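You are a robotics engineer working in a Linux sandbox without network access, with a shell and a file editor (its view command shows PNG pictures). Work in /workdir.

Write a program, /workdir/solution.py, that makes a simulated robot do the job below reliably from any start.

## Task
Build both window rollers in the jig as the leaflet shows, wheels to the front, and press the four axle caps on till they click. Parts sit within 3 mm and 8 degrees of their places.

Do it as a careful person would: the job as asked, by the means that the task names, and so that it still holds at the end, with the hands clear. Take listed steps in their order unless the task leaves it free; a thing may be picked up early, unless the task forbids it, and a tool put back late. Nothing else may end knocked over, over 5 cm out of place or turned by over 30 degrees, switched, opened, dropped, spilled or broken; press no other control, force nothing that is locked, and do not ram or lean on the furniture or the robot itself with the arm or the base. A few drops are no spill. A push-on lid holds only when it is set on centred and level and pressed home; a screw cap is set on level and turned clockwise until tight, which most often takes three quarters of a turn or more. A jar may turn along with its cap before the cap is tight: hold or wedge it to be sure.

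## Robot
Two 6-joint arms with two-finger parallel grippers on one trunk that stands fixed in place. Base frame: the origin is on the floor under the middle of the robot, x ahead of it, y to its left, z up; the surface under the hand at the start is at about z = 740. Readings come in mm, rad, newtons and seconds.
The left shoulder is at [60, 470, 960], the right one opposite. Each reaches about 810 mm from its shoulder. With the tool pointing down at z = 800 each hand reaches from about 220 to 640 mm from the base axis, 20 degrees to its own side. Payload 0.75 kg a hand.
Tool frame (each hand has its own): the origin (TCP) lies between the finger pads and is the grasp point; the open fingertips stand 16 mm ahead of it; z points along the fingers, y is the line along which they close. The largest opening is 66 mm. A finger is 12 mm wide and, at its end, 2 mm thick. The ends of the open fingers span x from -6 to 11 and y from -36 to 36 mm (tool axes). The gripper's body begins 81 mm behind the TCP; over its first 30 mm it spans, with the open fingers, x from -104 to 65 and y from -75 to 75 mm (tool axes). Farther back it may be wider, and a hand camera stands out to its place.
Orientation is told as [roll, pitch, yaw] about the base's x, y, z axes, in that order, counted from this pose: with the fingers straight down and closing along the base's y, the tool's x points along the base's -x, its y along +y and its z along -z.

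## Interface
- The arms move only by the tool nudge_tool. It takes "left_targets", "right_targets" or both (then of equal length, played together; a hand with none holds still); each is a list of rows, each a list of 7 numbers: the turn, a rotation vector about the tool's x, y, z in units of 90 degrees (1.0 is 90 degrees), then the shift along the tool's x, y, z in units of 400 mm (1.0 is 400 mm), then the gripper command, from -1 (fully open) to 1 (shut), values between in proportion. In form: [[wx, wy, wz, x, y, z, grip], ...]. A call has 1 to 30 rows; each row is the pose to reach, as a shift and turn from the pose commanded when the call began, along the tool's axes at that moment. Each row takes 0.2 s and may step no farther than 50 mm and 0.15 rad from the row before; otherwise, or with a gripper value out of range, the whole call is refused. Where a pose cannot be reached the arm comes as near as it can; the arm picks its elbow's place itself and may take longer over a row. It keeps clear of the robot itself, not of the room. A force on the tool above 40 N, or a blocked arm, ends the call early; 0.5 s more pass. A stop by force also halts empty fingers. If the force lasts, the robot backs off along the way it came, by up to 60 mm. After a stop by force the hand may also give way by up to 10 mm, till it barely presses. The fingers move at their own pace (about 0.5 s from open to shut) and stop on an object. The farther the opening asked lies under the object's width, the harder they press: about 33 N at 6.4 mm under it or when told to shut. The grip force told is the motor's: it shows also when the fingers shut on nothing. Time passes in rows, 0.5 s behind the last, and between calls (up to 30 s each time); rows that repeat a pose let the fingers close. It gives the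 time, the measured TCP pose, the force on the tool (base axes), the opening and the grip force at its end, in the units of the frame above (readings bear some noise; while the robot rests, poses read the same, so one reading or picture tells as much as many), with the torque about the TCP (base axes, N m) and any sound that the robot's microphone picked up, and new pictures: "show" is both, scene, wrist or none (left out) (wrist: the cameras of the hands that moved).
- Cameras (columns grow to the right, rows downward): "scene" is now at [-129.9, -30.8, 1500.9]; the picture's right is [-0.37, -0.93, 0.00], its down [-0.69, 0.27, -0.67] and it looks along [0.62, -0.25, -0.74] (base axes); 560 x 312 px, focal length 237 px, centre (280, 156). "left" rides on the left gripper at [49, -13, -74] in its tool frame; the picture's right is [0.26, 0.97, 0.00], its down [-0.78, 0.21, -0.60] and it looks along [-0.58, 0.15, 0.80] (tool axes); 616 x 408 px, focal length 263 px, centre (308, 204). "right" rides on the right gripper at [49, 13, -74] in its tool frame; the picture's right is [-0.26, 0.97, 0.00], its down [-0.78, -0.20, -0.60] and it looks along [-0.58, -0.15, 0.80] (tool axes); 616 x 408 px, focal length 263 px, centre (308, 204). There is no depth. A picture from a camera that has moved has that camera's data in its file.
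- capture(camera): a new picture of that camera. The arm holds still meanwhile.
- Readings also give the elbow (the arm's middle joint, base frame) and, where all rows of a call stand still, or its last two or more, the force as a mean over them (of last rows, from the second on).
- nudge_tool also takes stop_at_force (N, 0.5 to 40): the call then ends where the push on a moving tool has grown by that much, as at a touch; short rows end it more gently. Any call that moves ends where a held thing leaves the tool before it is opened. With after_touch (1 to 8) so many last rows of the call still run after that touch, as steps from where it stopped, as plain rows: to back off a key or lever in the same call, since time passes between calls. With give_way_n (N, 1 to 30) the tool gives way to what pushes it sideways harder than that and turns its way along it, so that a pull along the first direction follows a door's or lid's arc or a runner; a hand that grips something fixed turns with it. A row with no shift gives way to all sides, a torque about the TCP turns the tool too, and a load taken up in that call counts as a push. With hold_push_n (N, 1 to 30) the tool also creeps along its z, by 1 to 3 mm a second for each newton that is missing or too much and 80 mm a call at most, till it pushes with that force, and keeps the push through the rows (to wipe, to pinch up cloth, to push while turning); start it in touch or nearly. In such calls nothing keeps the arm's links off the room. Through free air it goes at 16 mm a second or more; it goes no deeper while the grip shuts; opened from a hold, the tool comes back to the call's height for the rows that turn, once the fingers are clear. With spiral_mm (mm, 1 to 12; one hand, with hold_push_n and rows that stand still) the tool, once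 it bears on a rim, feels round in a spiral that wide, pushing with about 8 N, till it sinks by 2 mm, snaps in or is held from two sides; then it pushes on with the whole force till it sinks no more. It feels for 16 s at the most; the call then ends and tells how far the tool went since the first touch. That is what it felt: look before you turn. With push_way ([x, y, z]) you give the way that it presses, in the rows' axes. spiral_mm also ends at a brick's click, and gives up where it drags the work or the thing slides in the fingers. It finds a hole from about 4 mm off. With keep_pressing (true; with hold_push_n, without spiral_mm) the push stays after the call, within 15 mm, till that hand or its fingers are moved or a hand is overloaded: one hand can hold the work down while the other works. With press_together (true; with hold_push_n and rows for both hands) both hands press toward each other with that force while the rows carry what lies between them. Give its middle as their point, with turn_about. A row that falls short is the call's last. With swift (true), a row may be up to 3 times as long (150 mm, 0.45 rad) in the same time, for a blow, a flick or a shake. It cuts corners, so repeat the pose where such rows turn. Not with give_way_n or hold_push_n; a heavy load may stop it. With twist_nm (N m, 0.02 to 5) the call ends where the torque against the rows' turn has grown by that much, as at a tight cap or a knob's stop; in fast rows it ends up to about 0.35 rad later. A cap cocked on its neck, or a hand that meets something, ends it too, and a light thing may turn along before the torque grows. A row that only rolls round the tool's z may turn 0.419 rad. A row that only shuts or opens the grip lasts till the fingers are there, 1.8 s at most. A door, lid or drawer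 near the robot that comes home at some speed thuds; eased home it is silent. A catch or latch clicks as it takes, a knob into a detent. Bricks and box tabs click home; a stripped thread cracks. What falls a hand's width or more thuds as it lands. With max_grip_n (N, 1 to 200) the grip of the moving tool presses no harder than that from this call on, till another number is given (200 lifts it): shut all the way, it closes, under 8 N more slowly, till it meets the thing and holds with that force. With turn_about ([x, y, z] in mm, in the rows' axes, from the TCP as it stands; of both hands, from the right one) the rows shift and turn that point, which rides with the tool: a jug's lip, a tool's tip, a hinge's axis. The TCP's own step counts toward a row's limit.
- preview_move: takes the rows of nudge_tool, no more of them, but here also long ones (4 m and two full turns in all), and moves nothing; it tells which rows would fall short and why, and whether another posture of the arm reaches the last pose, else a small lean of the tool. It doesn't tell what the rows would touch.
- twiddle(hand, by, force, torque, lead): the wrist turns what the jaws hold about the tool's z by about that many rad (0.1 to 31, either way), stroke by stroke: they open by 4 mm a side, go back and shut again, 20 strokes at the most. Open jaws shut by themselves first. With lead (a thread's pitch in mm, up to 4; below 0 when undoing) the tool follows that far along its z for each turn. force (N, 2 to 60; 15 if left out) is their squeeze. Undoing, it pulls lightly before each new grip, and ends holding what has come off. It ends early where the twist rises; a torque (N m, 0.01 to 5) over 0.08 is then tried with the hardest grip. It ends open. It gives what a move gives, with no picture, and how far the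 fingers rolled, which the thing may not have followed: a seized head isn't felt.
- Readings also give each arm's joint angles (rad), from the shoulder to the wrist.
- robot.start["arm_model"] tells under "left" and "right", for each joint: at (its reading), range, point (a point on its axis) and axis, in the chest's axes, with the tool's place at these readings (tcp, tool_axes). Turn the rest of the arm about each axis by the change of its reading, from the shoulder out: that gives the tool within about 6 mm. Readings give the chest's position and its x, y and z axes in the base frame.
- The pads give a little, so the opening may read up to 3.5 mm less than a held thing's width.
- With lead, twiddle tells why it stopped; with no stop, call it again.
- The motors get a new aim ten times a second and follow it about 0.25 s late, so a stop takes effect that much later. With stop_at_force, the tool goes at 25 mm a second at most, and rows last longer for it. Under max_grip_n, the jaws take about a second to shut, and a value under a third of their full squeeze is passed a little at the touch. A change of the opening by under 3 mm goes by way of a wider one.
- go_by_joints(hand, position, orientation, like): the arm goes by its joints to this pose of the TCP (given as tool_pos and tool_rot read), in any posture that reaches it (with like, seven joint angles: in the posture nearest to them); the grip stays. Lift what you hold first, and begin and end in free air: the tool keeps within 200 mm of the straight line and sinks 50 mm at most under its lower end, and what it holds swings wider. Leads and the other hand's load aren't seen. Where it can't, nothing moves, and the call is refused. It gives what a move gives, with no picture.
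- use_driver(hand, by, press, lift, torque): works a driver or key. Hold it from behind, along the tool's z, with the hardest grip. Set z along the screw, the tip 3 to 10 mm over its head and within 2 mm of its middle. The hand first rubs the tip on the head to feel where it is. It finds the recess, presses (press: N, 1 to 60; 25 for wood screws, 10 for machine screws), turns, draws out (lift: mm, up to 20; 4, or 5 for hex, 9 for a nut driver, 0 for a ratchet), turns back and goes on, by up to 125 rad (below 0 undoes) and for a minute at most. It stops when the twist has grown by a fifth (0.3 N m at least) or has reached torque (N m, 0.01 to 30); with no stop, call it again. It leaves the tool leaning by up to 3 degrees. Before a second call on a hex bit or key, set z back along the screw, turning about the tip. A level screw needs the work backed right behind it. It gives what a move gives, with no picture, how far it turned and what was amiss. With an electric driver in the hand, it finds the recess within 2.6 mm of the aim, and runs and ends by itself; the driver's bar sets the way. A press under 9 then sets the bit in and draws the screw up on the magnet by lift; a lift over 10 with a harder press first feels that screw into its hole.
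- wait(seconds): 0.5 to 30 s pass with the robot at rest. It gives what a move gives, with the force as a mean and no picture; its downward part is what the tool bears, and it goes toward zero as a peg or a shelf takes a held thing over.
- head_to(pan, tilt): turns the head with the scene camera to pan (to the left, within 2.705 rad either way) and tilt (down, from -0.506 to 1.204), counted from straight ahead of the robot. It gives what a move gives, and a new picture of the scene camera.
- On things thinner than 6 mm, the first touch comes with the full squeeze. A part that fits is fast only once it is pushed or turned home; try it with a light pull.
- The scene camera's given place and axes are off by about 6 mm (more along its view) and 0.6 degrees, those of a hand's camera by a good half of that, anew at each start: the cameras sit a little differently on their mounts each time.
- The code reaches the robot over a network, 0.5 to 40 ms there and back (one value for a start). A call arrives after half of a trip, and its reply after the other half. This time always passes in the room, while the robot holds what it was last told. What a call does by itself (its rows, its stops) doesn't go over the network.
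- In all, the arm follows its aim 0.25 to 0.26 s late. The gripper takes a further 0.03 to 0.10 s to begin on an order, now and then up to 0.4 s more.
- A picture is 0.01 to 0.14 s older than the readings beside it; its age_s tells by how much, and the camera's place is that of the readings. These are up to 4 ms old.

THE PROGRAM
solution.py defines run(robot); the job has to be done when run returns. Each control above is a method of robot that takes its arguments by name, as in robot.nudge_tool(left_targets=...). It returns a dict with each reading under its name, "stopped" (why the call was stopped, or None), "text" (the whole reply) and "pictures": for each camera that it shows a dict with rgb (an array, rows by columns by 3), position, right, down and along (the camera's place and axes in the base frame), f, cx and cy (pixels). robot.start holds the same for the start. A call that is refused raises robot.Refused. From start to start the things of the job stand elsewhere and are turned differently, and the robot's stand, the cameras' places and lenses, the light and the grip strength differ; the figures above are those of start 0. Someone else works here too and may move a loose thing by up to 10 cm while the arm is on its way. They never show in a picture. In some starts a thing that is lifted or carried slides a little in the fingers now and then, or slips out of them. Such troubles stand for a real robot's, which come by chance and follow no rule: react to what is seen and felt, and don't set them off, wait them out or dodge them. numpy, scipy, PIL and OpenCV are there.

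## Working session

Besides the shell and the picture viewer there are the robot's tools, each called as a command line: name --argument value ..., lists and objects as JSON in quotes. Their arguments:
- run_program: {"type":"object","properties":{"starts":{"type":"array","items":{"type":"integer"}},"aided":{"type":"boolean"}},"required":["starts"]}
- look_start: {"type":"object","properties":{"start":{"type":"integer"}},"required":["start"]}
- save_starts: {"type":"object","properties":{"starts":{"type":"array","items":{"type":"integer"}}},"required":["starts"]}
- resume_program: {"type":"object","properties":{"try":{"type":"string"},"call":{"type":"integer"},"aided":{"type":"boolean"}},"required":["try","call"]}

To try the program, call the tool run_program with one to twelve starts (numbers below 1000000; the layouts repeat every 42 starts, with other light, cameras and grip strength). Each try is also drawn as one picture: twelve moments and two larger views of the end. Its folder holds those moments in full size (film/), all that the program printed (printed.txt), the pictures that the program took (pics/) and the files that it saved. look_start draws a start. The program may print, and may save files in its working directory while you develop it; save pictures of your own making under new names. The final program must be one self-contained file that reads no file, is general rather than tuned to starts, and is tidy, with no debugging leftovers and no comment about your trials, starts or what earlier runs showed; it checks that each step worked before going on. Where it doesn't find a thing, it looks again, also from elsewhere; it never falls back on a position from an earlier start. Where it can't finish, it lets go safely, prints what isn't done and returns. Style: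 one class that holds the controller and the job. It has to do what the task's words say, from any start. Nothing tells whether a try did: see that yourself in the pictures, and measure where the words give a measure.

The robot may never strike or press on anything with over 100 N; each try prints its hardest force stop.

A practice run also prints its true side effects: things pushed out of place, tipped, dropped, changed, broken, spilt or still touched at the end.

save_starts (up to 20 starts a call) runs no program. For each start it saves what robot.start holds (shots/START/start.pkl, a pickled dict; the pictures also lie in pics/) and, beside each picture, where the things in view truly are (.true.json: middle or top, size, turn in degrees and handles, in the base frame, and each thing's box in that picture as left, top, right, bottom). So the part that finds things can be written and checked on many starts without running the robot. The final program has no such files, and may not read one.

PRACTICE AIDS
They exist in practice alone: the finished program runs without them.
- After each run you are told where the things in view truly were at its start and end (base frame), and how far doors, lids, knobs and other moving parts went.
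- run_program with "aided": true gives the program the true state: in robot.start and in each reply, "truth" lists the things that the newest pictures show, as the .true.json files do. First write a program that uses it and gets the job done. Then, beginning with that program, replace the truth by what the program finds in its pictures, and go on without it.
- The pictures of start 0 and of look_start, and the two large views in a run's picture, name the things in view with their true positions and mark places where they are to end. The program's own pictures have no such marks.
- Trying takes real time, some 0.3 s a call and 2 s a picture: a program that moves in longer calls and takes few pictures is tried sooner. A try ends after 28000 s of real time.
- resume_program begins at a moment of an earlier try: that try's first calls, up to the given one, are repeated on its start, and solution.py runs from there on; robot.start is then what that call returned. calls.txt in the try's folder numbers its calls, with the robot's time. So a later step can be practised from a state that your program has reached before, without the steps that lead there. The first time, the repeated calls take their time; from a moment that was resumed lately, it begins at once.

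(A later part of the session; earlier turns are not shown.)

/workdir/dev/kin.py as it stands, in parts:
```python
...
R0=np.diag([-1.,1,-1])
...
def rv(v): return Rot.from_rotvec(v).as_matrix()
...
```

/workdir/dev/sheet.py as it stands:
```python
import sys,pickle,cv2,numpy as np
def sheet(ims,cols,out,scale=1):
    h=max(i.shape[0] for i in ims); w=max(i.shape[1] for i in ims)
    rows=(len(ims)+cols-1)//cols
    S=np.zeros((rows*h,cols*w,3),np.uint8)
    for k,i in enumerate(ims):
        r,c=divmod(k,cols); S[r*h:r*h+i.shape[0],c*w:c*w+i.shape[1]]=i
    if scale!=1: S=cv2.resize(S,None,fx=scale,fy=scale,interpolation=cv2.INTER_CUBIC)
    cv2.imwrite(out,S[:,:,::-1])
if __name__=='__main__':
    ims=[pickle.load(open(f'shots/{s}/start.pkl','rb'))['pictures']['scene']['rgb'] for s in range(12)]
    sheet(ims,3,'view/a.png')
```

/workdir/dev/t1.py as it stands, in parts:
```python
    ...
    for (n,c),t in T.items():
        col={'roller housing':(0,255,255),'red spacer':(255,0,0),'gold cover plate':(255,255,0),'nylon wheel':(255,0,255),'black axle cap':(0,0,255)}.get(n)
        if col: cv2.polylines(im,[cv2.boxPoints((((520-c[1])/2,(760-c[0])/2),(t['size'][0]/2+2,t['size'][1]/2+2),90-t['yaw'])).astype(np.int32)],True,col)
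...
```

```bash
cd /workdir; head -13 runs/006_start6/printed.txt | cut -c1-260; python3 -c "
import pickle,sys,cv2
sys.path.insert(0,'dev')
from sheet import sheet
L=pickle.load(open('runs/006_start6/log.pkl','rb'))
ims=[]
for i,l in enumerate(L):
    if i==0: continue
    P=l[2].get('pictures',{})
    for c,p in P.items():
        im=p['rgb'].copy(); cv2.putText(im,str(i),(5,400),0,0.7,(0,255,0),2); ims.append(im)
print(L[-1][2].keys())
sheet(ims[:9],3,'view/a.png'); sheet(ims[9:14]+ims[15:22],3,'view/b.png')
"
```

```text
1 left cmd [ 330.  330. 1050.] err [ 2.8 -0.3  0.1] [-0.4  -0.06 -0.17] F [4.2, -1.9, 0.6] w 66.0 t 1.9 None [ 0.47 -0.18  1.8   0.    1.52  0.47] []
ik [ 0.95  0.67  0.    1.22 -0.63  0.95 -1.9 ] True
2 right cmd [480. -50. 900.] err [-2.4 -3.6 -8.9] [-0.75  0.99 -0.33] F [-2.7, -3.6, 1.3] w 66.0 t 4.7 None [ 0.94  0.68  1.24 -0.62  0.95 -1.9 ] []
3 right cmd [480. -50. 900.] err [-2.3 -3.4 -8.9] [-0.75  0.99 -0.33] F [-1.8, -3.5, 1.5] w 66.0 t 5.9 None [ 0.94  0.68  1.24 -0.62  0.95 -1.9 ] []
4 right cmd [480. -50. 830.] err [-3.  -4.1 -6.9] [-0.42  0.59  0.02] F [1.4, 0.9, 2.3] w 66.0 t 7.4 None [ 0.94  0.78  1.31 -0.71  0.81 -1.76] []
5 right cmd [500. -50. 810.] err [-1.3 -3.2 -6. ] [-0.37  0.24 -0.23] F [-0.1, 0.7, 2.0] w 66.0 t 8.7 None [ 0.89  0.81  1.32 -0.7   0.64 -1.94] []
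6 right cmd [520. -70. 820.] err [-4.1 -5.5 -9.3] [-0.93  0.93 -0.17] F [-6.7, -4.7, 0.0] w 66.0 t 10.5 None [ 0.75  0.91  0.97 -0.12  1.04 -2.69] []
7 right cmd [470. -90. 820.] err [ -6.6  -6.4 -22. ] [-1.82  1.97 -0.08] F [0.2, -0.7, -2.4] w 66.0 t 12.8 None [ 0.9   0.87  1.14 -0.47  1.15 -1.53] []
8 right cmd [470. -10. 810.] err [ -6.2  -4.4 -19.3] [-1.73  1.19  0.12] F [2.6, 2.8, -0.9] w 66.0 t 15.4 None [ 0.92  0.84  1.24 -0.39  0.66 -2.4 ] []
9 right cmd [ 420. -260.  810.] err [-3.7 -0.6 -9.4] [-0.9   1.16  0.15] F [2.7, 3.4, -3.0] w 66.0 t 18.1 None [ 0.72  0.36  2.22 -1.37  0.4  -1.17] []
10 right cmd [ 420. -260.  800.] err [-5.3 -2.  -5. ] [-0.54  0.82  0.11] F [-3.9, -2.9, 1.0] w 66.0 t 19.9 None [ 0.59  0.43  1.94 -0.2   0.67 -2.23] []
11 right cmd [ 470. -260.  800.] err [-3.8 -1.8 -5. ] [-0.43  0.61  0.38] F [-4.2, -3.4, 1.4] w 66.0 t 22.8 None [ 0.55  0.64  1.56 -0.19  1.03 -1.1 ] []
12 right cmd [ 365. -180.  800.] err [ -1.9  -5.  -10.9] [-1.07  1.16 -0.67] F [2.3, 3.8, -3.8] w 66.0 t 26.1 None [ 0.99  0.44  2.12 -1.19  0.56 -1.11] []
dict_keys(['stopped', 'text', 'taken', 'truth', 'pictures'])
```

View /workdir/view/a.png

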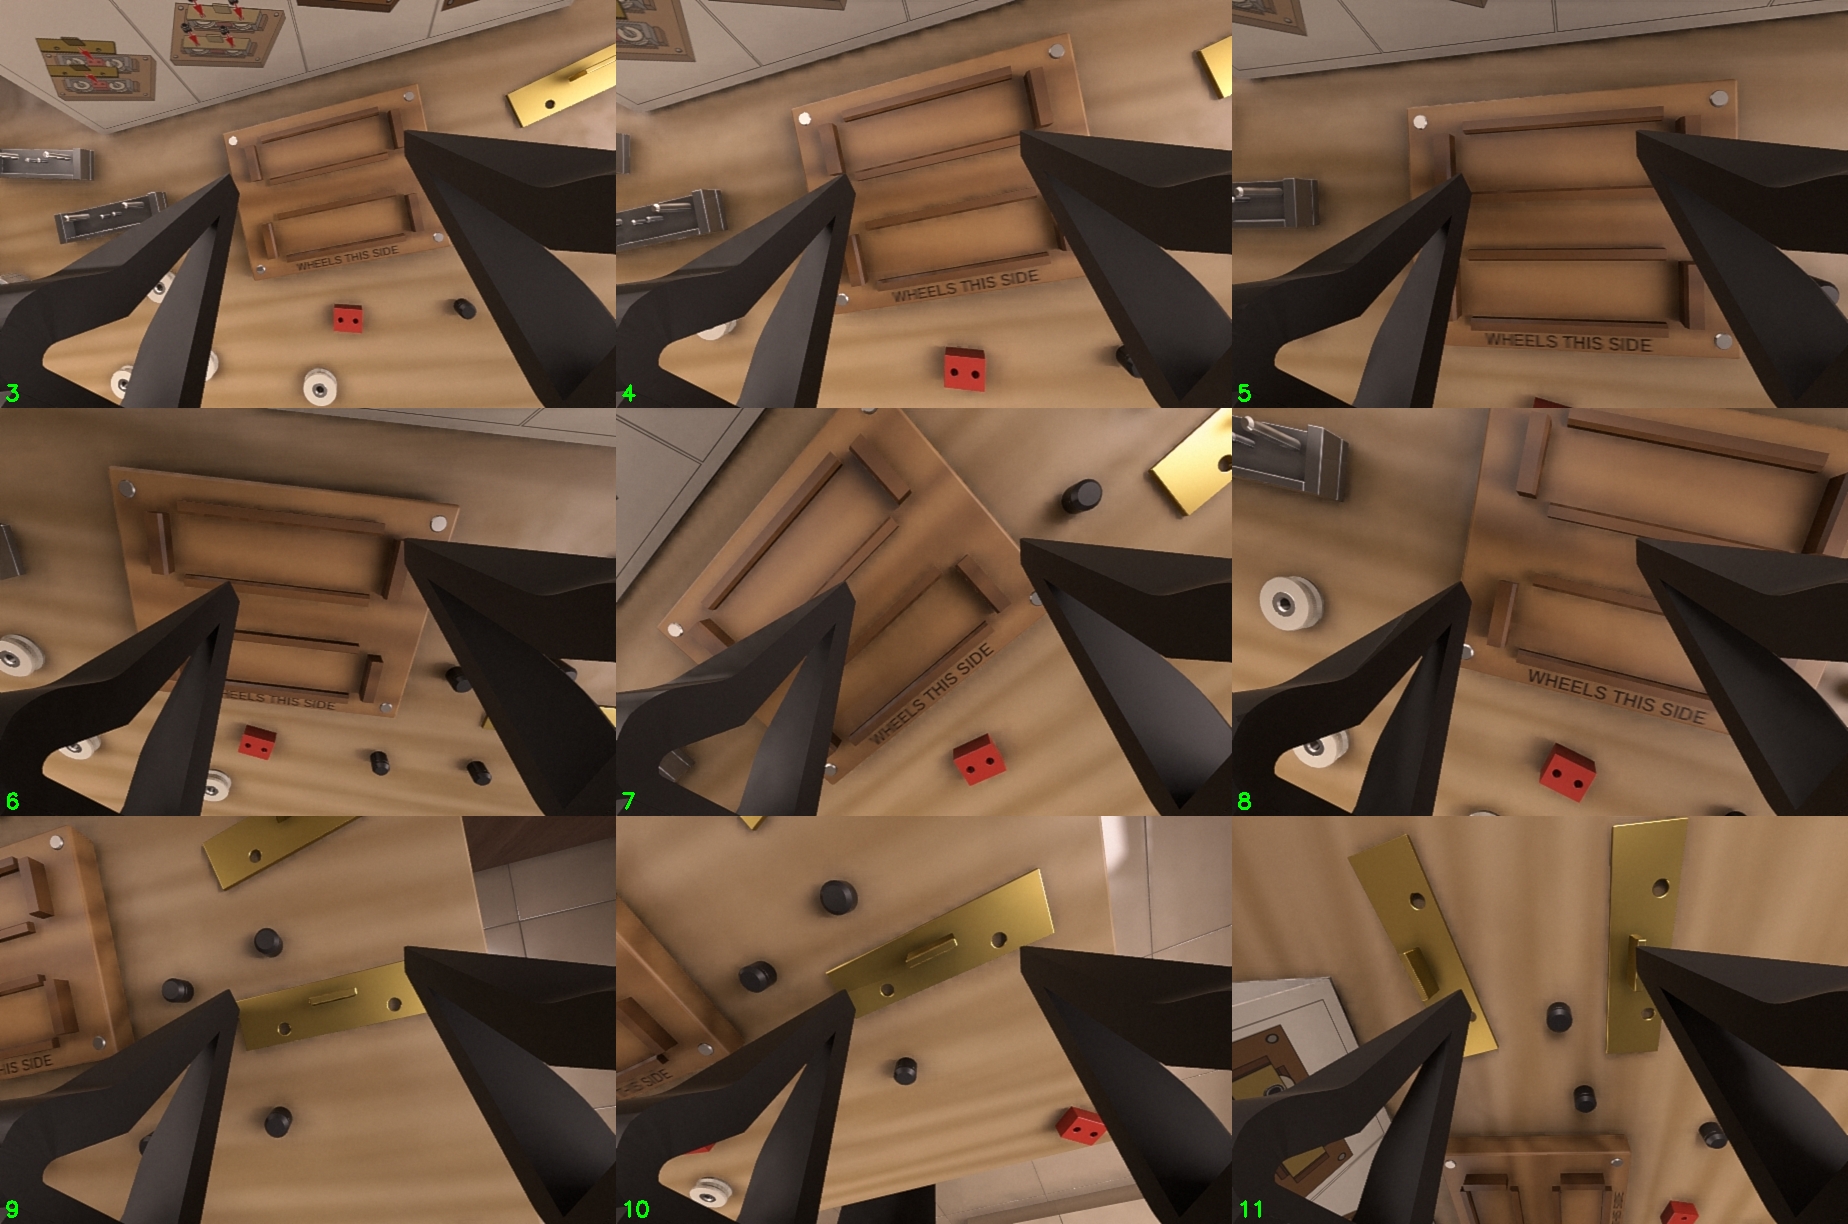

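View /workdir/view/b.png

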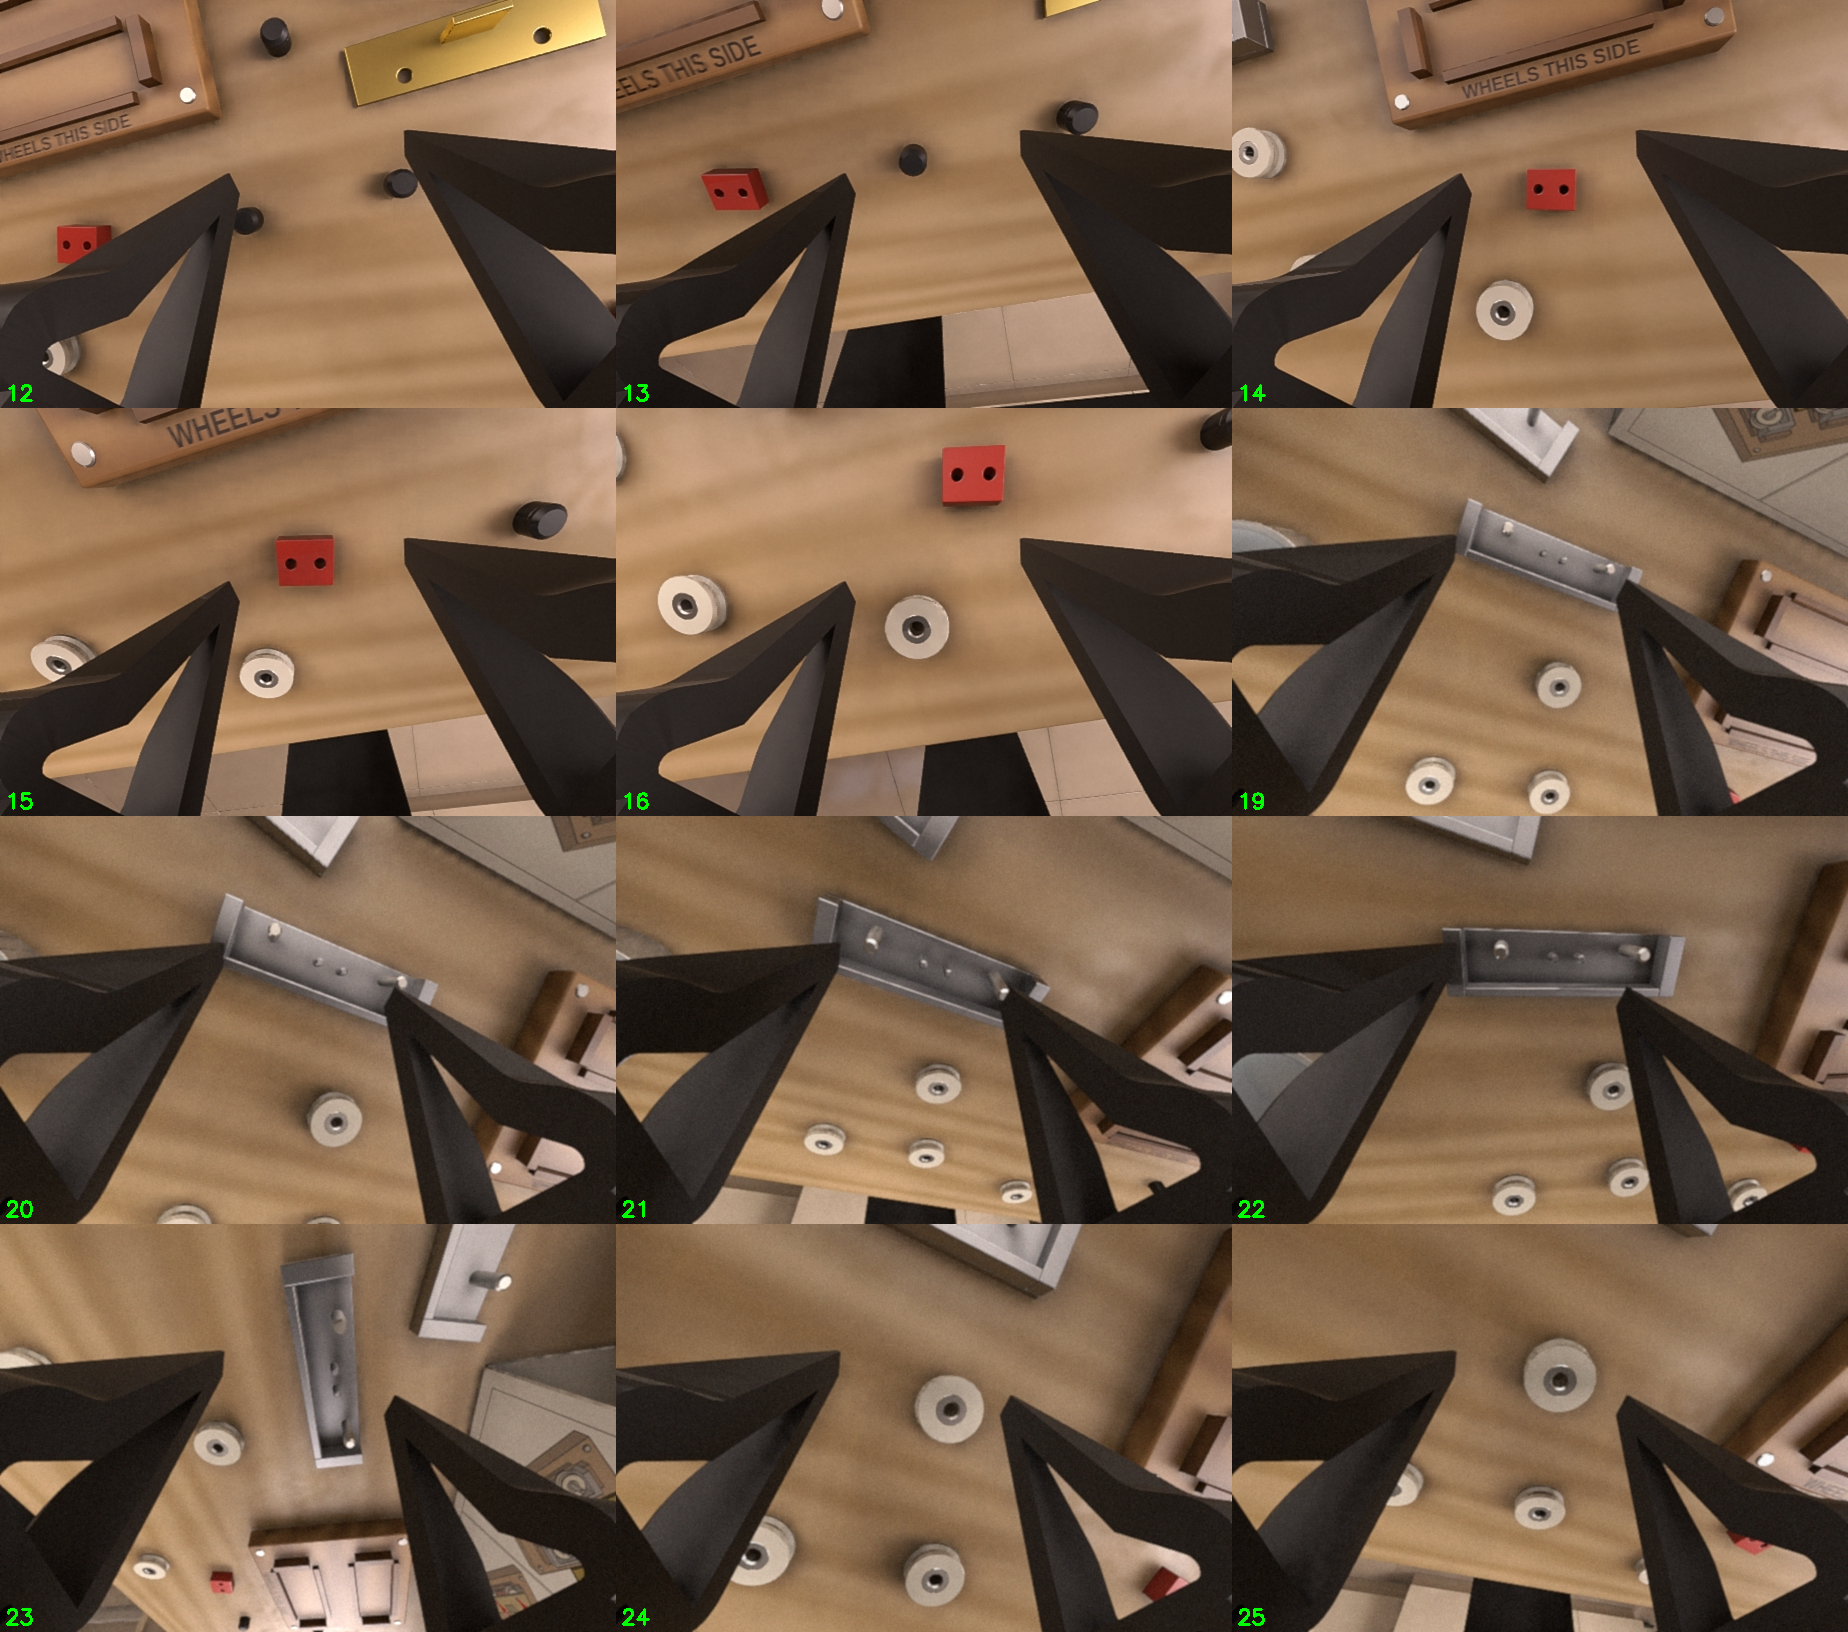

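```bash
cd /workdir; cat > dev/zoom.py <<'E'
import pickle,sys,cv2,numpy as np
from sheet import sheet
def load(run): return pickle.load(open(f'runs/{run}/log.pkl','rb'))
def pic(L,i): 
    P=L[i][2]['pictures']; return [p for c,p in P.items() if c!='scene'][0] if len(P)>1 else list(P.values())[0]
def crop(im,x0,y0,x1,y1,k=4,grid=20,gamma=1):
    c=im[y0:y1,x0:x1]
    if gamma!=1: c=(255*(c/255.)**gamma).astype(np.uint8)
    c=cv2.resize(c,None,fx=k,fy=k,interpolation=cv2.INTER_CUBIC)
    if grid:
        for x in range((x0//grid+1)*grid,x1,grid):
            cv2.line(c,(int((x-x0)*k),0),(int((x-x0)*k),8),(0,255,0)); cv2.putText(c,str(x),(int((x-x0)*k)-10,20),0,0.35,(0,255,0))
        for y in range((y0//grid+1)*grid,y1,grid):
            cv2.line(c,(0,int((y-y0)*k)),(8,int((y-y0)*k)),(0,255,0)); cv2.putText(c,str(y),(8,int((y-y0)*k)+4),0,0.35,(0,255,0))
    return c
E
cat > dev/t2.py <<'E'
from zoom import *
L=load('006_start6')
sheet([crop(pic(L,4)['rgb'],160,20,490,330,3,gamma=.8),crop(pic(L,8)['rgb'],220,0,550,310,3,gamma=.8)],2,'view/a.png')
sheet([crop(pic(L,22)['rgb'],200,90,470,200,3.5),crop(pic(L,21)['rgb'],190,70,450,210,3.5),crop(pic(L,23)['rgb'],260,0,530,140,3.5),crop(pic(L,12)['rgb'],240,0,510,120,3.5)],2,'view/b.png')
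E
python3 dev/t2.py
```

```text
(no output)
```

View /workdir/view/a.png

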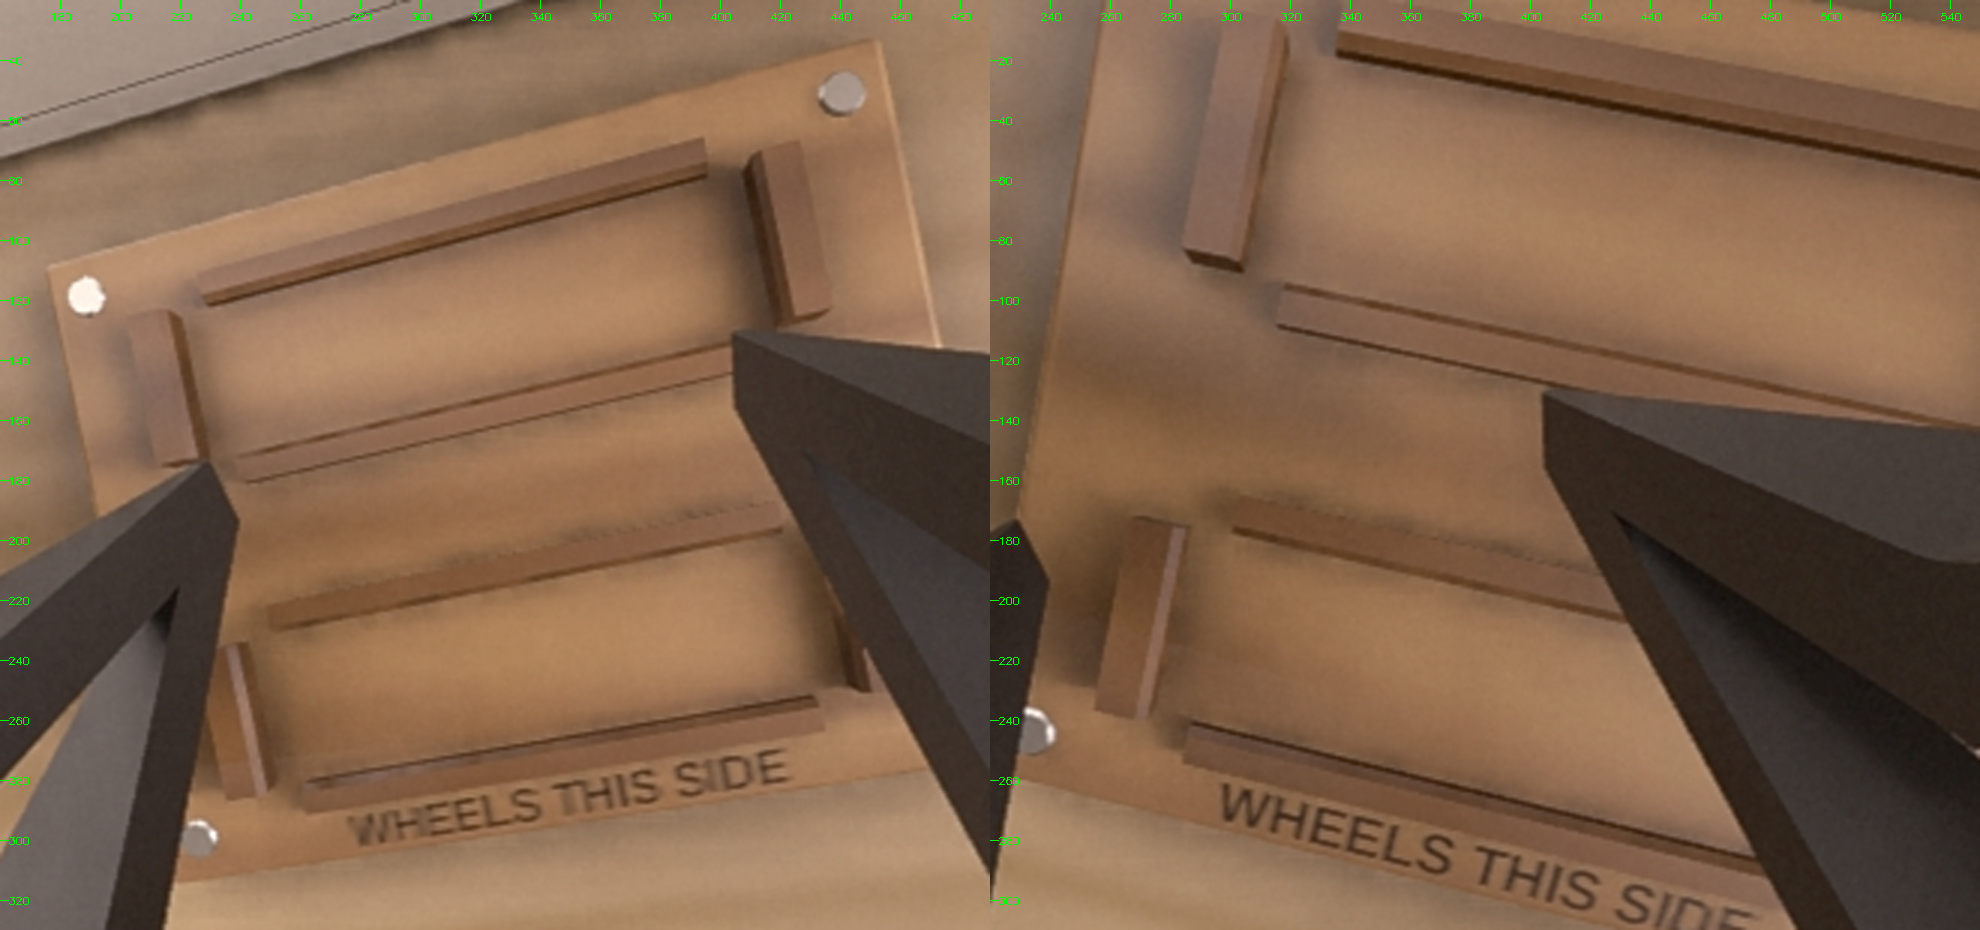

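View /workdir/view/b.png

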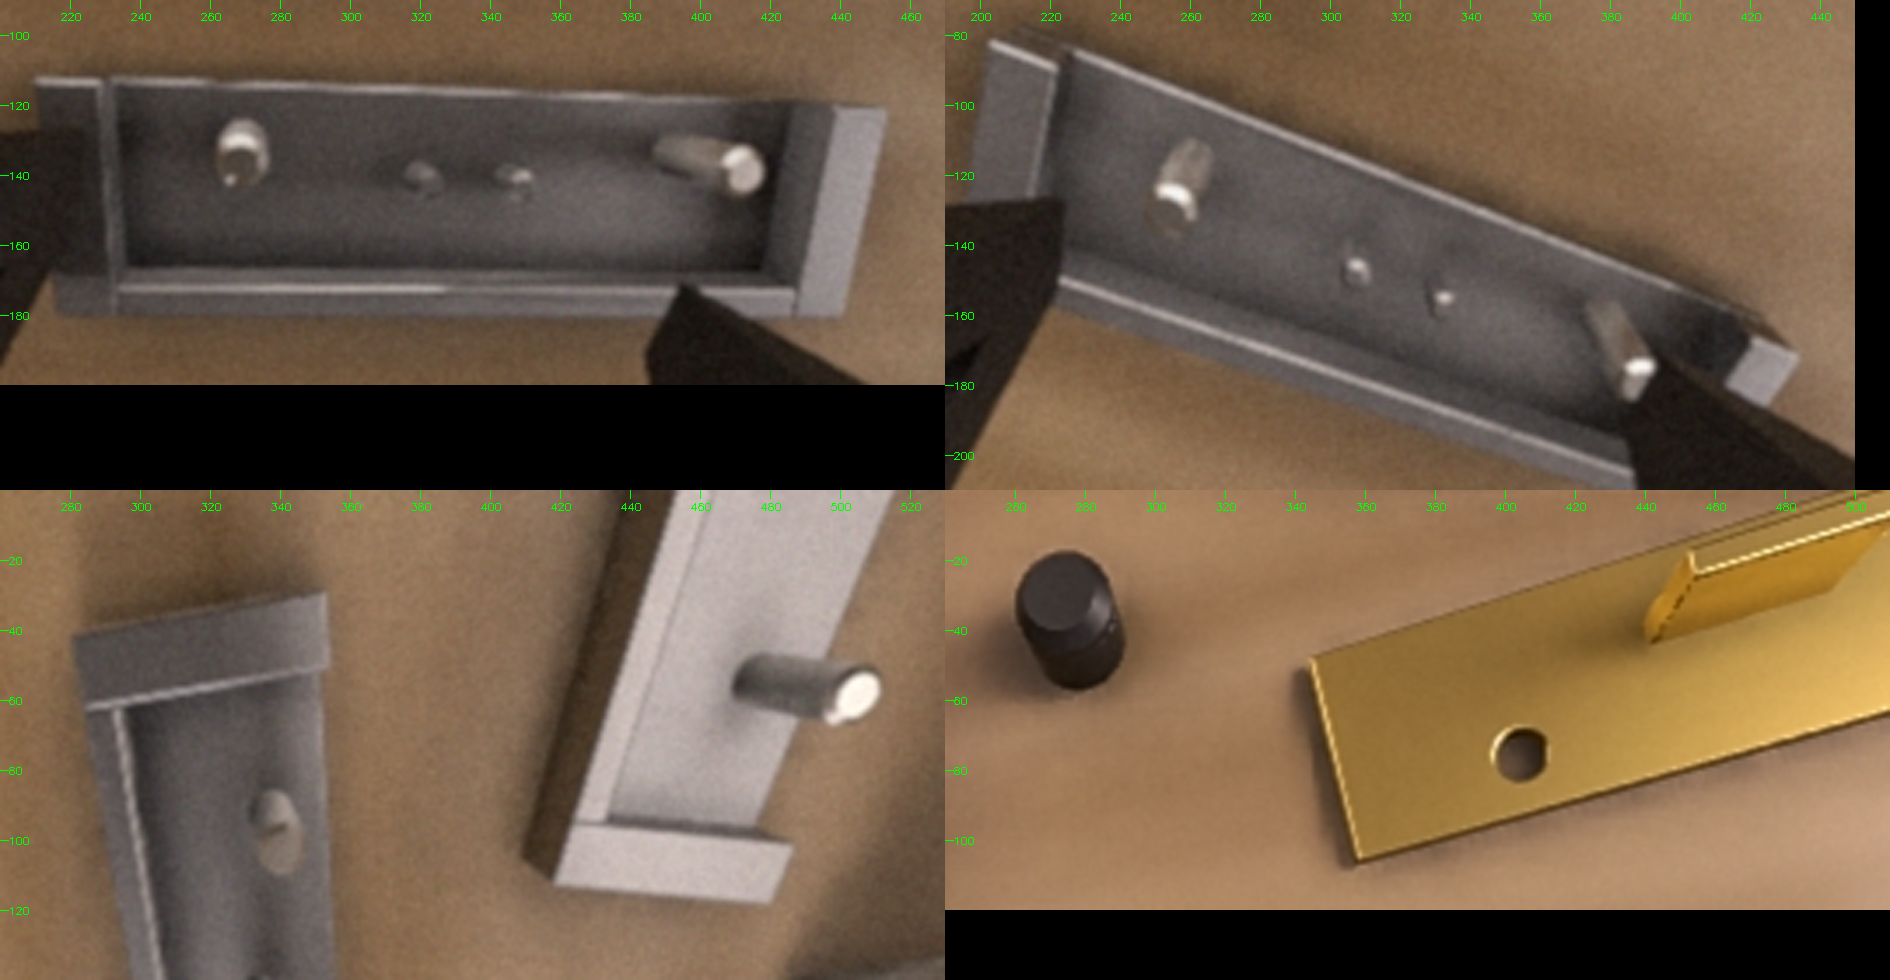

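```bash
cd /workdir; cat > dev/t3.py <<'E'
from zoom import *
from kin import *
from scipy.optimize import least_squares
L=load('006_start6')
# hand-picked points (pixel-edge coordinates)
obs={3:dict(sBL=(233,141),sBR=(409,96.5),sFL=(261.5,269),sFR=(438.5,238),cBL=(223.5,132),cBR=(419,84.5),cFL=(255,279.5),sp=(348,320.5),w1=(319.5,390)),
4:dict(sBL=(188.7,118.5),sBR=(440.5,50.7),sFL=(226,299),cBL=(175.7,108.7),cBR=(452.5,33),sp=(348.5,373.5)),
5:dict(sBL=(188.5,122),sBR=(487.5,98.5),sFR=(491.5,341),cBL=(176.5,108),cBR=(504.5,79.5),cFR=(508,359)),
6:dict(sBL=(126,81),sBR=(438.5,115.5),sFR=(386.5,300),cBL=(109,57.5),cBR=(459,97.5),cFR=(393.5,309.5),sp=(256,339.5),c1=(379.5,357),c2=(480,367.5)),
7:dict(sBL=(58.5,222),sFL=(215,362),sFR=(420,190),cBL=(42,221),cFL=(219,374),sp=(365.5,356.5),c3=(473,85)),
12:dict(sFR=(187.5,95.5),sp=(76.5,245),c3=(274.5,30),c2=(404,184),p1=(344.5,48),p2=(357.5,106),cFR=(207,106)),
14:dict(sFL=(169.5,102),sFR=(483,15.5),sp=(319,189),w1=(271,312),w2=(17,152),cFL=(162,120)),
}
K=dict(sp=(368,-44,750),w1=(309,-6,749.5),w2=(426,128,749.5),c1=(361,-143,752),c2=(363,-221,752),c3=(448,-178,752))
a=np.radians(-77)
for n,(u,v) in dict(p1=(-56,15),p2=(-56,-15)).items(): K[n]=(527+u*np.cos(a)-v*np.sin(a),-267+u*np.sin(a)+v*np.cos(a),742)
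a=np.radians(-89)
def model(x):
    cx,cy,yaw,sx,sy,ex,ey,h=x[:8]; P=dict(K)
    for n,(i,j) in dict(BL=(1,1),BR=(1,-1),FL=(-1,1),FR=(-1,-1)).items():
        c,s=np.cos(yaw),np.sin(yaw)
        P['s'+n]=(cx+c*i*sx-s*j*sy,cy+s*i*sx+c*j*sy,740+h+1); P['c'+n]=(cx+c*i*ex-s*j*ey,cy+s*i*ex+c*j*ey,740+h)
    return P
del obs[12]['p1'],obs[12]['p2']
def res(x):
    P=model(x); r=[]
    for k,(i,o) in enumerate(obs.items()):
        p=pic(L,i); d=x[8+6*k:14+6*k]; R=rv(d[3:])@np.array([p['right'],p['down'],p['along']]).T; t=p['position']+d[:3]
        for n,uv in o.items():
            c=(np.array(P[n])-t)@R; r+=list(p['f']*c[:2]/c[2]+[308,204]-uv)
        r+=list(d[:3]*0.02)
    return np.array(r)
x0=np.r_[490,-50,0,60,75,70,82,12,np.zeros(6*len(obs))]
s=least_squares(res,x0,loss='soft_l1'); print(s.x[:8].round(3),np.abs(s.fun).max(),s.fun.std())
for k,i in enumerate(obs):
    d=s.x[8+6*k:14+6*k]; p=pic(L,i); tcp=np.array(L[i][2]['right_tool_pos'])
    print(i,d[:3].round(1),np.degrees(d[3:]).round(2),'tcp err',(d[:3]+(rv(d[3:])-np.eye(3))@(tcp-p['position'])).round(1))
E
python3 dev/t3.py
```

```text
[ 4.86344e+02 -5.46660e+01 -3.00000e-03  5.84380e+01  7.60960e+01
  6.69600e+01  8.37980e+01  1.60400e+01] 3.1107304796101403 0.660855982971271
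3 [4.5 6.2 1.6] [-1.02  0.17  0.66] tcp err [4.1 4.6 1.4]
4 [4.8 2.7 1.4] [-0.23  0.13  0.44] tcp err [4.5 2.3 1.3]
5 [4.2 4.3 1. ] [-0.53  0.1   0.27] tcp err [4.  3.5 0.9]
6 [ 2.4  6.4 -0. ] [-1.18  0.39  0.52] tcp err [1.8 4.4 0.2]
7 [ 4.  -1.3 -0.7] [ 0.74  0.14 -0.21] tcp err [ 3.9 -0.2 -0.5]
12 [ 0.7  2.2 -1.6] [ 0.59 -1.71  0.63] tcp err [ 3.2  3.1 -1.4]
14 [3. 4. 1.] [-0.46 -0.28  0.56] tcp err [3.3 3.3 0.9]
```

```bash
cd /workdir; cat > dev/shape0.py <<'E'
import numpy as np, cv2
from scipy.spatial.transform import Rotation as Rot
def rv(v): return Rot.from_rotvec(v).as_matrix()
class Shape:
    def __init__(s): s.boxes=[]; s.cyls=[]; s.lines=[]; s.circles=[]; s.sil=[]
    def box(s,x0,x1,y0,y1,z0,z1,edges='tbv'):
        s.boxes.append(((x0,y0,z0),(x1,y1,z1)))
        c=[(x0,y0),(x1,y0),(x1,y1),(x0,y1)]
        for i in range(4):
            a,b=c[i],c[(i+1)%4]
            if 't' in edges: s.lines.append(((*a,z1),(*b,z1)))
            if 'b' in edges: s.lines.append(((*a,z0),(*b,z0)))
            if 'v' in edges: s.lines.append(((*a,z0),(*a,z1)))
    def cyl(s,x,y,r,z0,z1,edges='tbv'):
        s.cyls.append((x,y,r,z0,z1))
        if 't' in edges: s.circles.append((x,y,r,z1))
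        if 'b' in edges: s.circles.append((x,y,r,z0))
        if 'v' in edges: s.sil.append((x,y,r,z0,z1))
    def samples(s,eye,counts=None,step=1.5):
        P=[];T=[];I=[];cn=[]
        lines=list(s.lines)
        for x,y,r,z0,z1 in s.sil:
            d=eye[:2]-(x,y); a=np.arctan2(d[1],d[0]); b=np.arccos(min(1,r/max(np.hypot(*d),1e-6)))
            for t in (a+b,a-b): lines.append(((x+r*np.cos(t),y+r*np.sin(t),z0),(x+r*np.cos(t),y+r*np.sin(t),z1)))
        for k,(a,b) in enumerate(lines):
            a=np.array(a,float);b=np.array(b,float);l=np.linalg.norm(b-a); n=counts[k] if counts else max(1,int(l/step)); cn.append(n)
            P.append(a+(b-a)*((np.arange(n)+.5)/n)[:,None]); T.append(np.tile((b-a)/max(l,1e-6),(n,1))); I.append(np.full(n,k))
        for k,(x,y,r,z) in enumerate(s.circles,len(lines)):
            n=counts[k] if counts else max(12,int(2*np.pi*r/step)); cn.append(n); t=np.arange(n)*2*np.pi/n
            P.append(np.c_[x+r*np.cos(t),y+r*np.sin(t),np.full(n,z)]); T.append(np.c_[-np.sin(t),np.cos(t),0*t]); I.append(np.full(n,k))
        return np.vstack(P),np.vstack(T),np.concatenate(I),cn
    def hides(s,eye,P,m=0.12):
        D=P-eye; D[np.abs(D)<1e-9]=1e-9; hid=np.zeros(len(P),bool)
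        for lo,hi in s.boxes:
            a=(np.array(lo)+m-eye)/D; b=(np.array(hi)-m-eye)/D
            t0=np.minimum(a,b).max(1); t1=np.maximum(a,b).min(1); hid|=(t0<t1)&(t0<1)&(t1>0)
        for x,y,r,z0,z1 in s.cyls:
            e=eye[:2]-(x,y); A=(D[:,:2]**2).sum(1); B=D[:,:2]@e; q=B*B-A*(e@e-(r-m)**2); w=np.sqrt(np.maximum(q,0))
            a=(z0+m-eye[2])/D[:,2]; b=(z1-m-eye[2])/D[:,2]
            t0=np.maximum((-B-w)/A,np.minimum(a,b)); t1=np.minimum((-B+w)/A,np.maximum(a,b)); hid|=(q>0)&(t0<t1)&(t0<1)&(t1>0)
        return hid
def proj(R,t,P,f=262.7):
    c=(P-t)@R; return f*c[:,:2]/c[:,2:]+[307.5,203.5]
def fmask(im):
    g=cv2.GaussianBlur(im,(0,0),1).astype(float); d=((g.max(2)<85)&(g[...,0]-g[...,2]<22)).astype(np.uint8)
    d=cv2.morphologyEx(d,cv2.MORPH_OPEN,np.ones((5,5)))
    n,l,st,_=cv2.connectedComponentsWithStats(d); m=np.isin(l,[i for i in range(1,n) if st[i,4]>6000])
    return cv2.dilate(m.astype(np.uint8),np.ones((9,9)))>0
def search(img,uv,nrm,ids,r):
    o=np.arange(-r-1,r+1.01,0.25); pts=uv[:,None]+nrm[:,None]*o[None,:,None]
    pr=cv2.remap(img,pts[...,0].astype(np.float32),pts[...,1].astype(np.float32),cv2.INTER_CUBIC)
    g=pr[:,4:]-pr[:,:-4]; o=o[2:-2]
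    acc=g.copy(); w=np.ones(len(g))
    for k in (1,2):
        same=ids[k:]==ids[:-k]; acc[k:]+=g[:-k]*same[:,None,None]; acc[:-k]+=g[k:]*same[:,None,None]; w[k:]+=same; w[:-k]+=same
    g=np.linalg.norm(acc,axis=2)/w[:,None]
    pk=np.zeros_like(g); pk[:,1:-1]=np.where((g[:,1:-1]>=g[:,2:])&(g[:,1:-1]>g[:,:-2]),g[:,1:-1],0)
    j=(pk*np.exp(-0.5*(o/(0.7*r))**2)).argmax(1); i=np.arange(len(g)); j=np.clip(j,1,len(o)-2)
    a,b,c=g[i,j-1],g[i,j],g[i,j+1]
    return o[j]+np.clip(0.125*(a-c)/np.minimum(a-2*b+c,-1e-6),-.25,.25),pk[i,j]
E
cat > dev/ba.py <<'E'
from zoom import *
from shape0 import *
from scipy.optimize import least_squares
from scipy.sparse import lil_matrix
def jig(D):
    s=Shape(); h=D['jh']; s.box(-D['jx'],D['jx'],-D['jy'],D['jy'],0,h,'tv')
    for i in (1,-1):
        for j in (1,-1): s.cyl(i*D['sx'],j*D['sy'],D['sr'],h,h+D['sh'],'t')
    for c in (D['rowB'],D['rowF']):
        for i in (1,-1):
            a,b,e=c+i*D['ri'],c+i*D['rt'],c+i*D['ro']; z=h+(D['rhB'] if i>0 else D['rhF']); l=D['rl']
            s.box(min(b,e),max(b,e),-l,l,h,z,'t'); s.lines+=[((a,-l,h),(a,l,h)),((e,-l,h),(e,l,h))]
            a,b,e=i*D['ei'],i*D['et'],i*D['eo']; z=h+D['eh']; l=D['el']
            s.box(c-l,c+l,min(b,e),max(b,e),h,z,'t'); s.lines+=[((c-l,a,h),(c+l,a,h)),((c-l,e,h),(c+l,e,h))]
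    return s
def housing(D):
    s=Shape(); L=56;W=15
    s.box(-L+D['he'],L-D['he'],-W,W,0,D['hf'],''); s.lines+=[((-L,-W,0),(L,-W,0)),((-L+D['he'],-W,D['hf']),(L-D['he'],-W,D['hf'])),((-L,W,0),(L,W,0))]
    s.box(-L+D['he'],L-D['he'],W-D['hw'],W,0,D['hh'],'t'); s.lines+=[((-L+D['he'],W-D['hw'],D['hf']),(L-D['he'],W-D['hw'],D['hf']))]
    for i in (1,-1):
        s.box(min(i*L,i*(L-D['he'])),max(i*L,i*(L-D['he'])),-W,W,0,D['hh2'],'tv'); s.lines+=[((i*L,-W,0),(i*L,W,0)),((i*(L-D['he']),-W,D['hf']),(i*(L-D['he']),W,D['hf']))]
        s.cyl(i*D['ax'],D['ay'],D['ar'],D['hf'],D['ah'],'tv'); s.cyl(i*D['px'],D['py'],D['pr'],D['hf'],D['ph'],'tv')
    return s
def plate(D):
    s=Shape(); s.box(-56,56,-15,15,0,D['pt'],'t'); s.box(-D['tl'],D['tl'],D['ty']-D['tw'],D['ty']+D['tw'],D['pt'],D['th'])
    for i in (1,-1): s.circles.append((i*D['ox'],D['oy'],D['or'],D['pt']))
    return s
def spacer(D):
    s=Shape(); s.box(-D['kx'],D['kx'],-D['ky'],D['ky'],0,D['kh'])
    for i in (1,-1): s.circles.append((i*D['kp'],D['kq'],D['kr'],D['kh']))
    return s
def wheel(D):
    s=Shape(); s.cyl(0,0,D['wr'],0,D['wh'],'tb'); s.circles+=[(0,0,D['wb'],D['wh']),(0,0,D['wi'],D['wh'])]; return s
def cap(D):
    s=Shape(); s.cyl(0,0,D['cr'],0,D['cs'],'tbv'); s.cyl(0,0,D['ct'],D['cs'],12,'t'); return s
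MK={'jig':jig,'roller housing':housing,'gold cover plate':plate,'red spacer':spacer,'nylon wheel':wheel,'black axle cap':cap}
D0=dict(jh=16,jx=67,jy=84,sx=58.5,sy=76,sr=4,sh=1,rowB=32,rowF=-30,ri=15.8,rt=17.3,ro=21,rhB=6,rhF=6,rl=46,ei=57,et=58.5,eo=65,eh=10,el=15,
 he=8,hf=2.5,hw=3,hh=13,hh2=13,ax=29,ay=-5,ar=3,ah=25.5,px=6,py=-2,pr=2,ph=10,pt=2,tl=12,ty=3,tw=1.5,th=18,ox=29,oy=-5,
 kx=12.5,ky=10.5,kh=10,kp=6,kq=0,kr=2.6,wr=14.8,wh=9.5,wb=6.5,wi=3.5,cr=7,cs=10.5,ct=5.5); D0['or']=3.7
def Rz(a): return rv([0,0,a])
class BA:
    def __init__(s,L,idx,D,jigpose,cam0={}):
        s.D=dict(D); s.V=[]; s.O=[['jig',np.array(jigpose,float),None]]; seen=set()
        for l in L:
            for t in l[2].get('truth',[]):
                if t['name'] in MK and (t['name'],tuple(t['centre'])) not in seen:
                    seen.add((t['name'],tuple(t['centre']))); x=np.array([*t['centre'][:2],np.radians(t['yaw'])]); s.O.append([t['name'],x.copy(),x])
        for i in idx:
            p=pic(L,i); R=Rot.from_matrix(np.array([p['right'],p['down'],p['along']]).T).as_matrix()
            s.V.append(dict(i=i,rgb=p['rgb'],img=cv2.GaussianBlur(np.log(p['rgb'].astype(np.float32)+20),(0,0),0.5),mask=fmask(p['rgb']),R0=R,t0=np.array(p['position']),d=np.array(cam0.get(i,np.zeros(6)),float)))
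    def cam(s,v,d=None):
        d=v['d'] if d is None else d; return rv(d[3:])@v['R0'],v['t0']+d[:3]
    def pts(s,v,o,S,d=None,x=None,counts=None):
        R,t=s.cam(v,d); x=o[1] if x is None else x; Ro=Rz(x[2]); to=np.array([x[0],x[1],740]); eye=Ro.T@(t-to)
        P,T,I,cn=S[o[0]].samples(eye,counts); return P,T,I,cn,eye,Ro.T@R
    def match(s,r):
        S={k:f(s.D) for k,f in MK.items()}; M=[]
        for vi,v in enumerate(s.V):
            for oi,o in enumerate(s.O):
                P,T,I,cn,eye,R=s.pts(v,o,S)
                if np.linalg.norm(eye)>330 or ((P-eye)@R[:,2]).min()<20: continue
                uv=proj(R,eye,P); t=proj(R,eye,P+0.1*T)-uv; tn=np.linalg.norm(t,axis=1); t/=tn[:,None]; n=np.c_[-t[:,1],t[:,0]]
                ok=(uv>4).all(1)&(uv<[611,403]).all(1)&~S[o[0]].hides(eye,P)&(tn>0.03)
                ok[ok]=~v['mask'][uv[ok,1].round().astype(int),uv[ok,0].round().astype(int)]
                if ok.sum()<10: continue
                off,st=search(v['img'],uv[ok],n[ok],I[ok],r)
                M.append(dict(v=vi,o=oi,ok=ok,cn=cn,n=n[ok],uv=uv[ok],tgt=uv[ok]+n[ok]*off[:,None],w=np.sqrt(np.clip((st-0.015)/0.12,0,1)),I=I[ok]))
        return M
    def step(s,r,free,c=0.5):
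        M=s.match(r); nv,no=len(s.V),len(s.O); N=6*nv+3*no+len(free); H=np.zeros((N,N)); g=np.zeros(N)
        S={k:f(s.D) for k,f in MK.items()}
        SD=[{k:f({**s.D,q:s.D[q]+0.01}) for k,f in MK.items()} for q in free]
        tot=[]
        for m in M:
            v,o=s.V[m['v']],s.O[m['o']]
            def f(S=S,d=None,x=None):
                P,T,I,cn,eye,R=s.pts(v,o,S,d,x,m['cn']); return ((proj(R,eye,P[m['ok']])-m['tgt'])*m['n']).sum(1)
            r0=f(); cols=[];J=[]
            for k in range(6): e=np.eye(6)[k]*(1e-2 if k<3 else 1e-4); J.append((f(d=v['d']+e)-r0)/e[k]); cols.append(6*m['v']+k)
            for k in range(3): e=np.eye(3)[k]*(1e-2 if k<2 else 1e-4); J.append((f(x=o[1]+e)-r0)/e[k]); cols.append(6*nv+3*m['o']+k)
            for k,q in enumerate(free):
                a,b=SD[k][o[0]],S[o[0]]
                if (a.lines,a.circles,a.sil)!=(b.lines,b.circles,b.sil): J.append((f(SD[k])-r0)/0.01); cols.append(6*nv+3*no+k)
            J=np.array(J).T; w=m['w']**2/(1+(r0/c)**2)*0.3; H[np.ix_(cols,cols)]+=J.T@(J*w[:,None]); g[cols]+=J.T@(w*r0); tot.append(r0[m['w']>.5])
        pw=np.zeros(N); px=np.zeros(N)
        for i,v in enumerate(s.V): pw[6*i:6*i+6]=[1/64]*3+[1/.05**2]*3; px[6*i:6*i+6]=v['d']
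        for i,o in enumerate(s.O):
            k=6*nv+3*i
            if o[2] is not None: pw[k:k+3]=[10,10,1/.005**2]; px[k:k+3]=o[1]-o[2]
            else: pw[k:k+3]=1e-3
        pw[6*nv+3*no:]=1.
        d=-np.linalg.solve(H+np.diag(pw),g+pw*px)*1.3
        for i,v in enumerate(s.V): v['d']+=d[6*i:6*i+6]
        for i,o in enumerate(s.O): o[1]+=d[6*nv+3*i:6*nv+3*i+3]
        for k,q in enumerate(free): s.D[q]+=d[6*nv+3*no+k]
        return np.median(np.abs(np.concatenate(tot)))
    def draw(s,i,box,k=3):
        M=s.match(2); vi=[v['i'] for v in s.V].index(i); im=crop(s.V[vi]['rgb'],*box,k,grid=0,gamma=.8)
        for m in M:
            if m['v']==vi:
                for u in (m['uv']+.5-box[:2])*k-.5: cv2.circle(im,tuple(np.round(u).astype(int)),1,(0,255,0),-1)
        return im
E
cat > dev/t4.py <<'E'
from ba import *
L=load('006_start6')
c0={3:[4.5,6.2,1.6,-1.02,.17,.66],4:[4.8,2.7,1.4,-.23,.13,.44],5:[4.2,4.3,1,-.53,.1,.27],6:[2.4,6.4,0,-1.18,.39,.52],7:[4,-1.3,-.7,.74,.14,-.21],12:[.7,2.2,-1.6,.59,-1.71,.63],14:[3,4,1,-.46,-.28,.56]}
for i in (8,9,10,11,13,15,16): c0[i]=[3.5,3.5,.5,-.3,0,.4]
c0={k:np.r_[v[:3],np.radians(v[3:])] for k,v in c0.items()}
b=BA(L,list(range(3,17))+list(range(19,26)),D0,[486.3,-54.7,0],c0)
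for r in (12,12,9,9,6,6,4,4,3,3): print(b.step(r,[],r/3))
pickle.dump(b,open('dev/b.pkl','wb'))
for v in b.V: print(v['i'],v['d'][:3].round(1),np.degrees(v['d'][3:]).round(2))
sheet([b.draw(i,(0,0,616,408),1) for i in (4,8,9,10,11,15,20,22,23)],3,'view/a.png')
E
time python3 dev/t4.py
```

```text
3.3591455899193097
2.886891816327948
2.135256668805429
1.987769474987545
1.5273150905796795
1.44399925941357
1.0365160531360846
1.0050374954080814
0.8486738829337053
0.8367077697509868
3 [-1.8  2.3  0.8] [-0.18 -0.94  0.62]
4 [-0.2  3.   0. ] [-0.19 -0.89  0.65]
5 [-2.6  4.2  0.7] [-0.72 -1.65  0.74]
6 [-3.3  3.1  0.6] [-0.12 -0.72  0.52]
7 [ 3.2  1.7 -0.6] [ 0.02 -0.24  0.65]
8 [0.8 5.9 1.3] [-1.16 -0.26  1.12]
9 [4.  1.3 0.3] [ 0.63 -0.25  0.48]
10 [ 3.5  0.7 -1.3] [0.8  0.37 0.41]
11 [ 1.4 -2.8 -1.6] [ 0.36 -0.96  0.39]
12 [-2.9 -0.6 -3.2] [ 1.36 -3.36  0.76]
13 [-24.4   1.9   3.7] [  0.02 -11.27   0.12]
14 [3.1 3.7 0.8] [-0.59 -0.33  0.89]
15 [ 1.4  3.1 -0.9] [-0.32 -0.33  0.71]
16 [ 2.2  3.  -0.6] [-0.38 -0.31  0.65]
19 [-14.2   4.2  -6.9] [-1.8  -2.81  0.86]
20 [-5.3  4.3 -5.4] [-1.64 -0.41  1.52]
21 [-5.4  1.8  5.6] [-0.   -0.99  0.68]
22 [-7.5  2.1  0.2] [ 0.18 -2.58  3.35]
23 [-11.8   1.9   7.6] [ 0.67 -3.27 -0.38]
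24 [-1.3 -2.4 -2.5] [0.09 0.47 1.08]
25 [-0.   7.6 -2.2] [-1.9   1.88  1.46]
real	0m11.311s
user	0m10.939s
sys	0m0.479s
```

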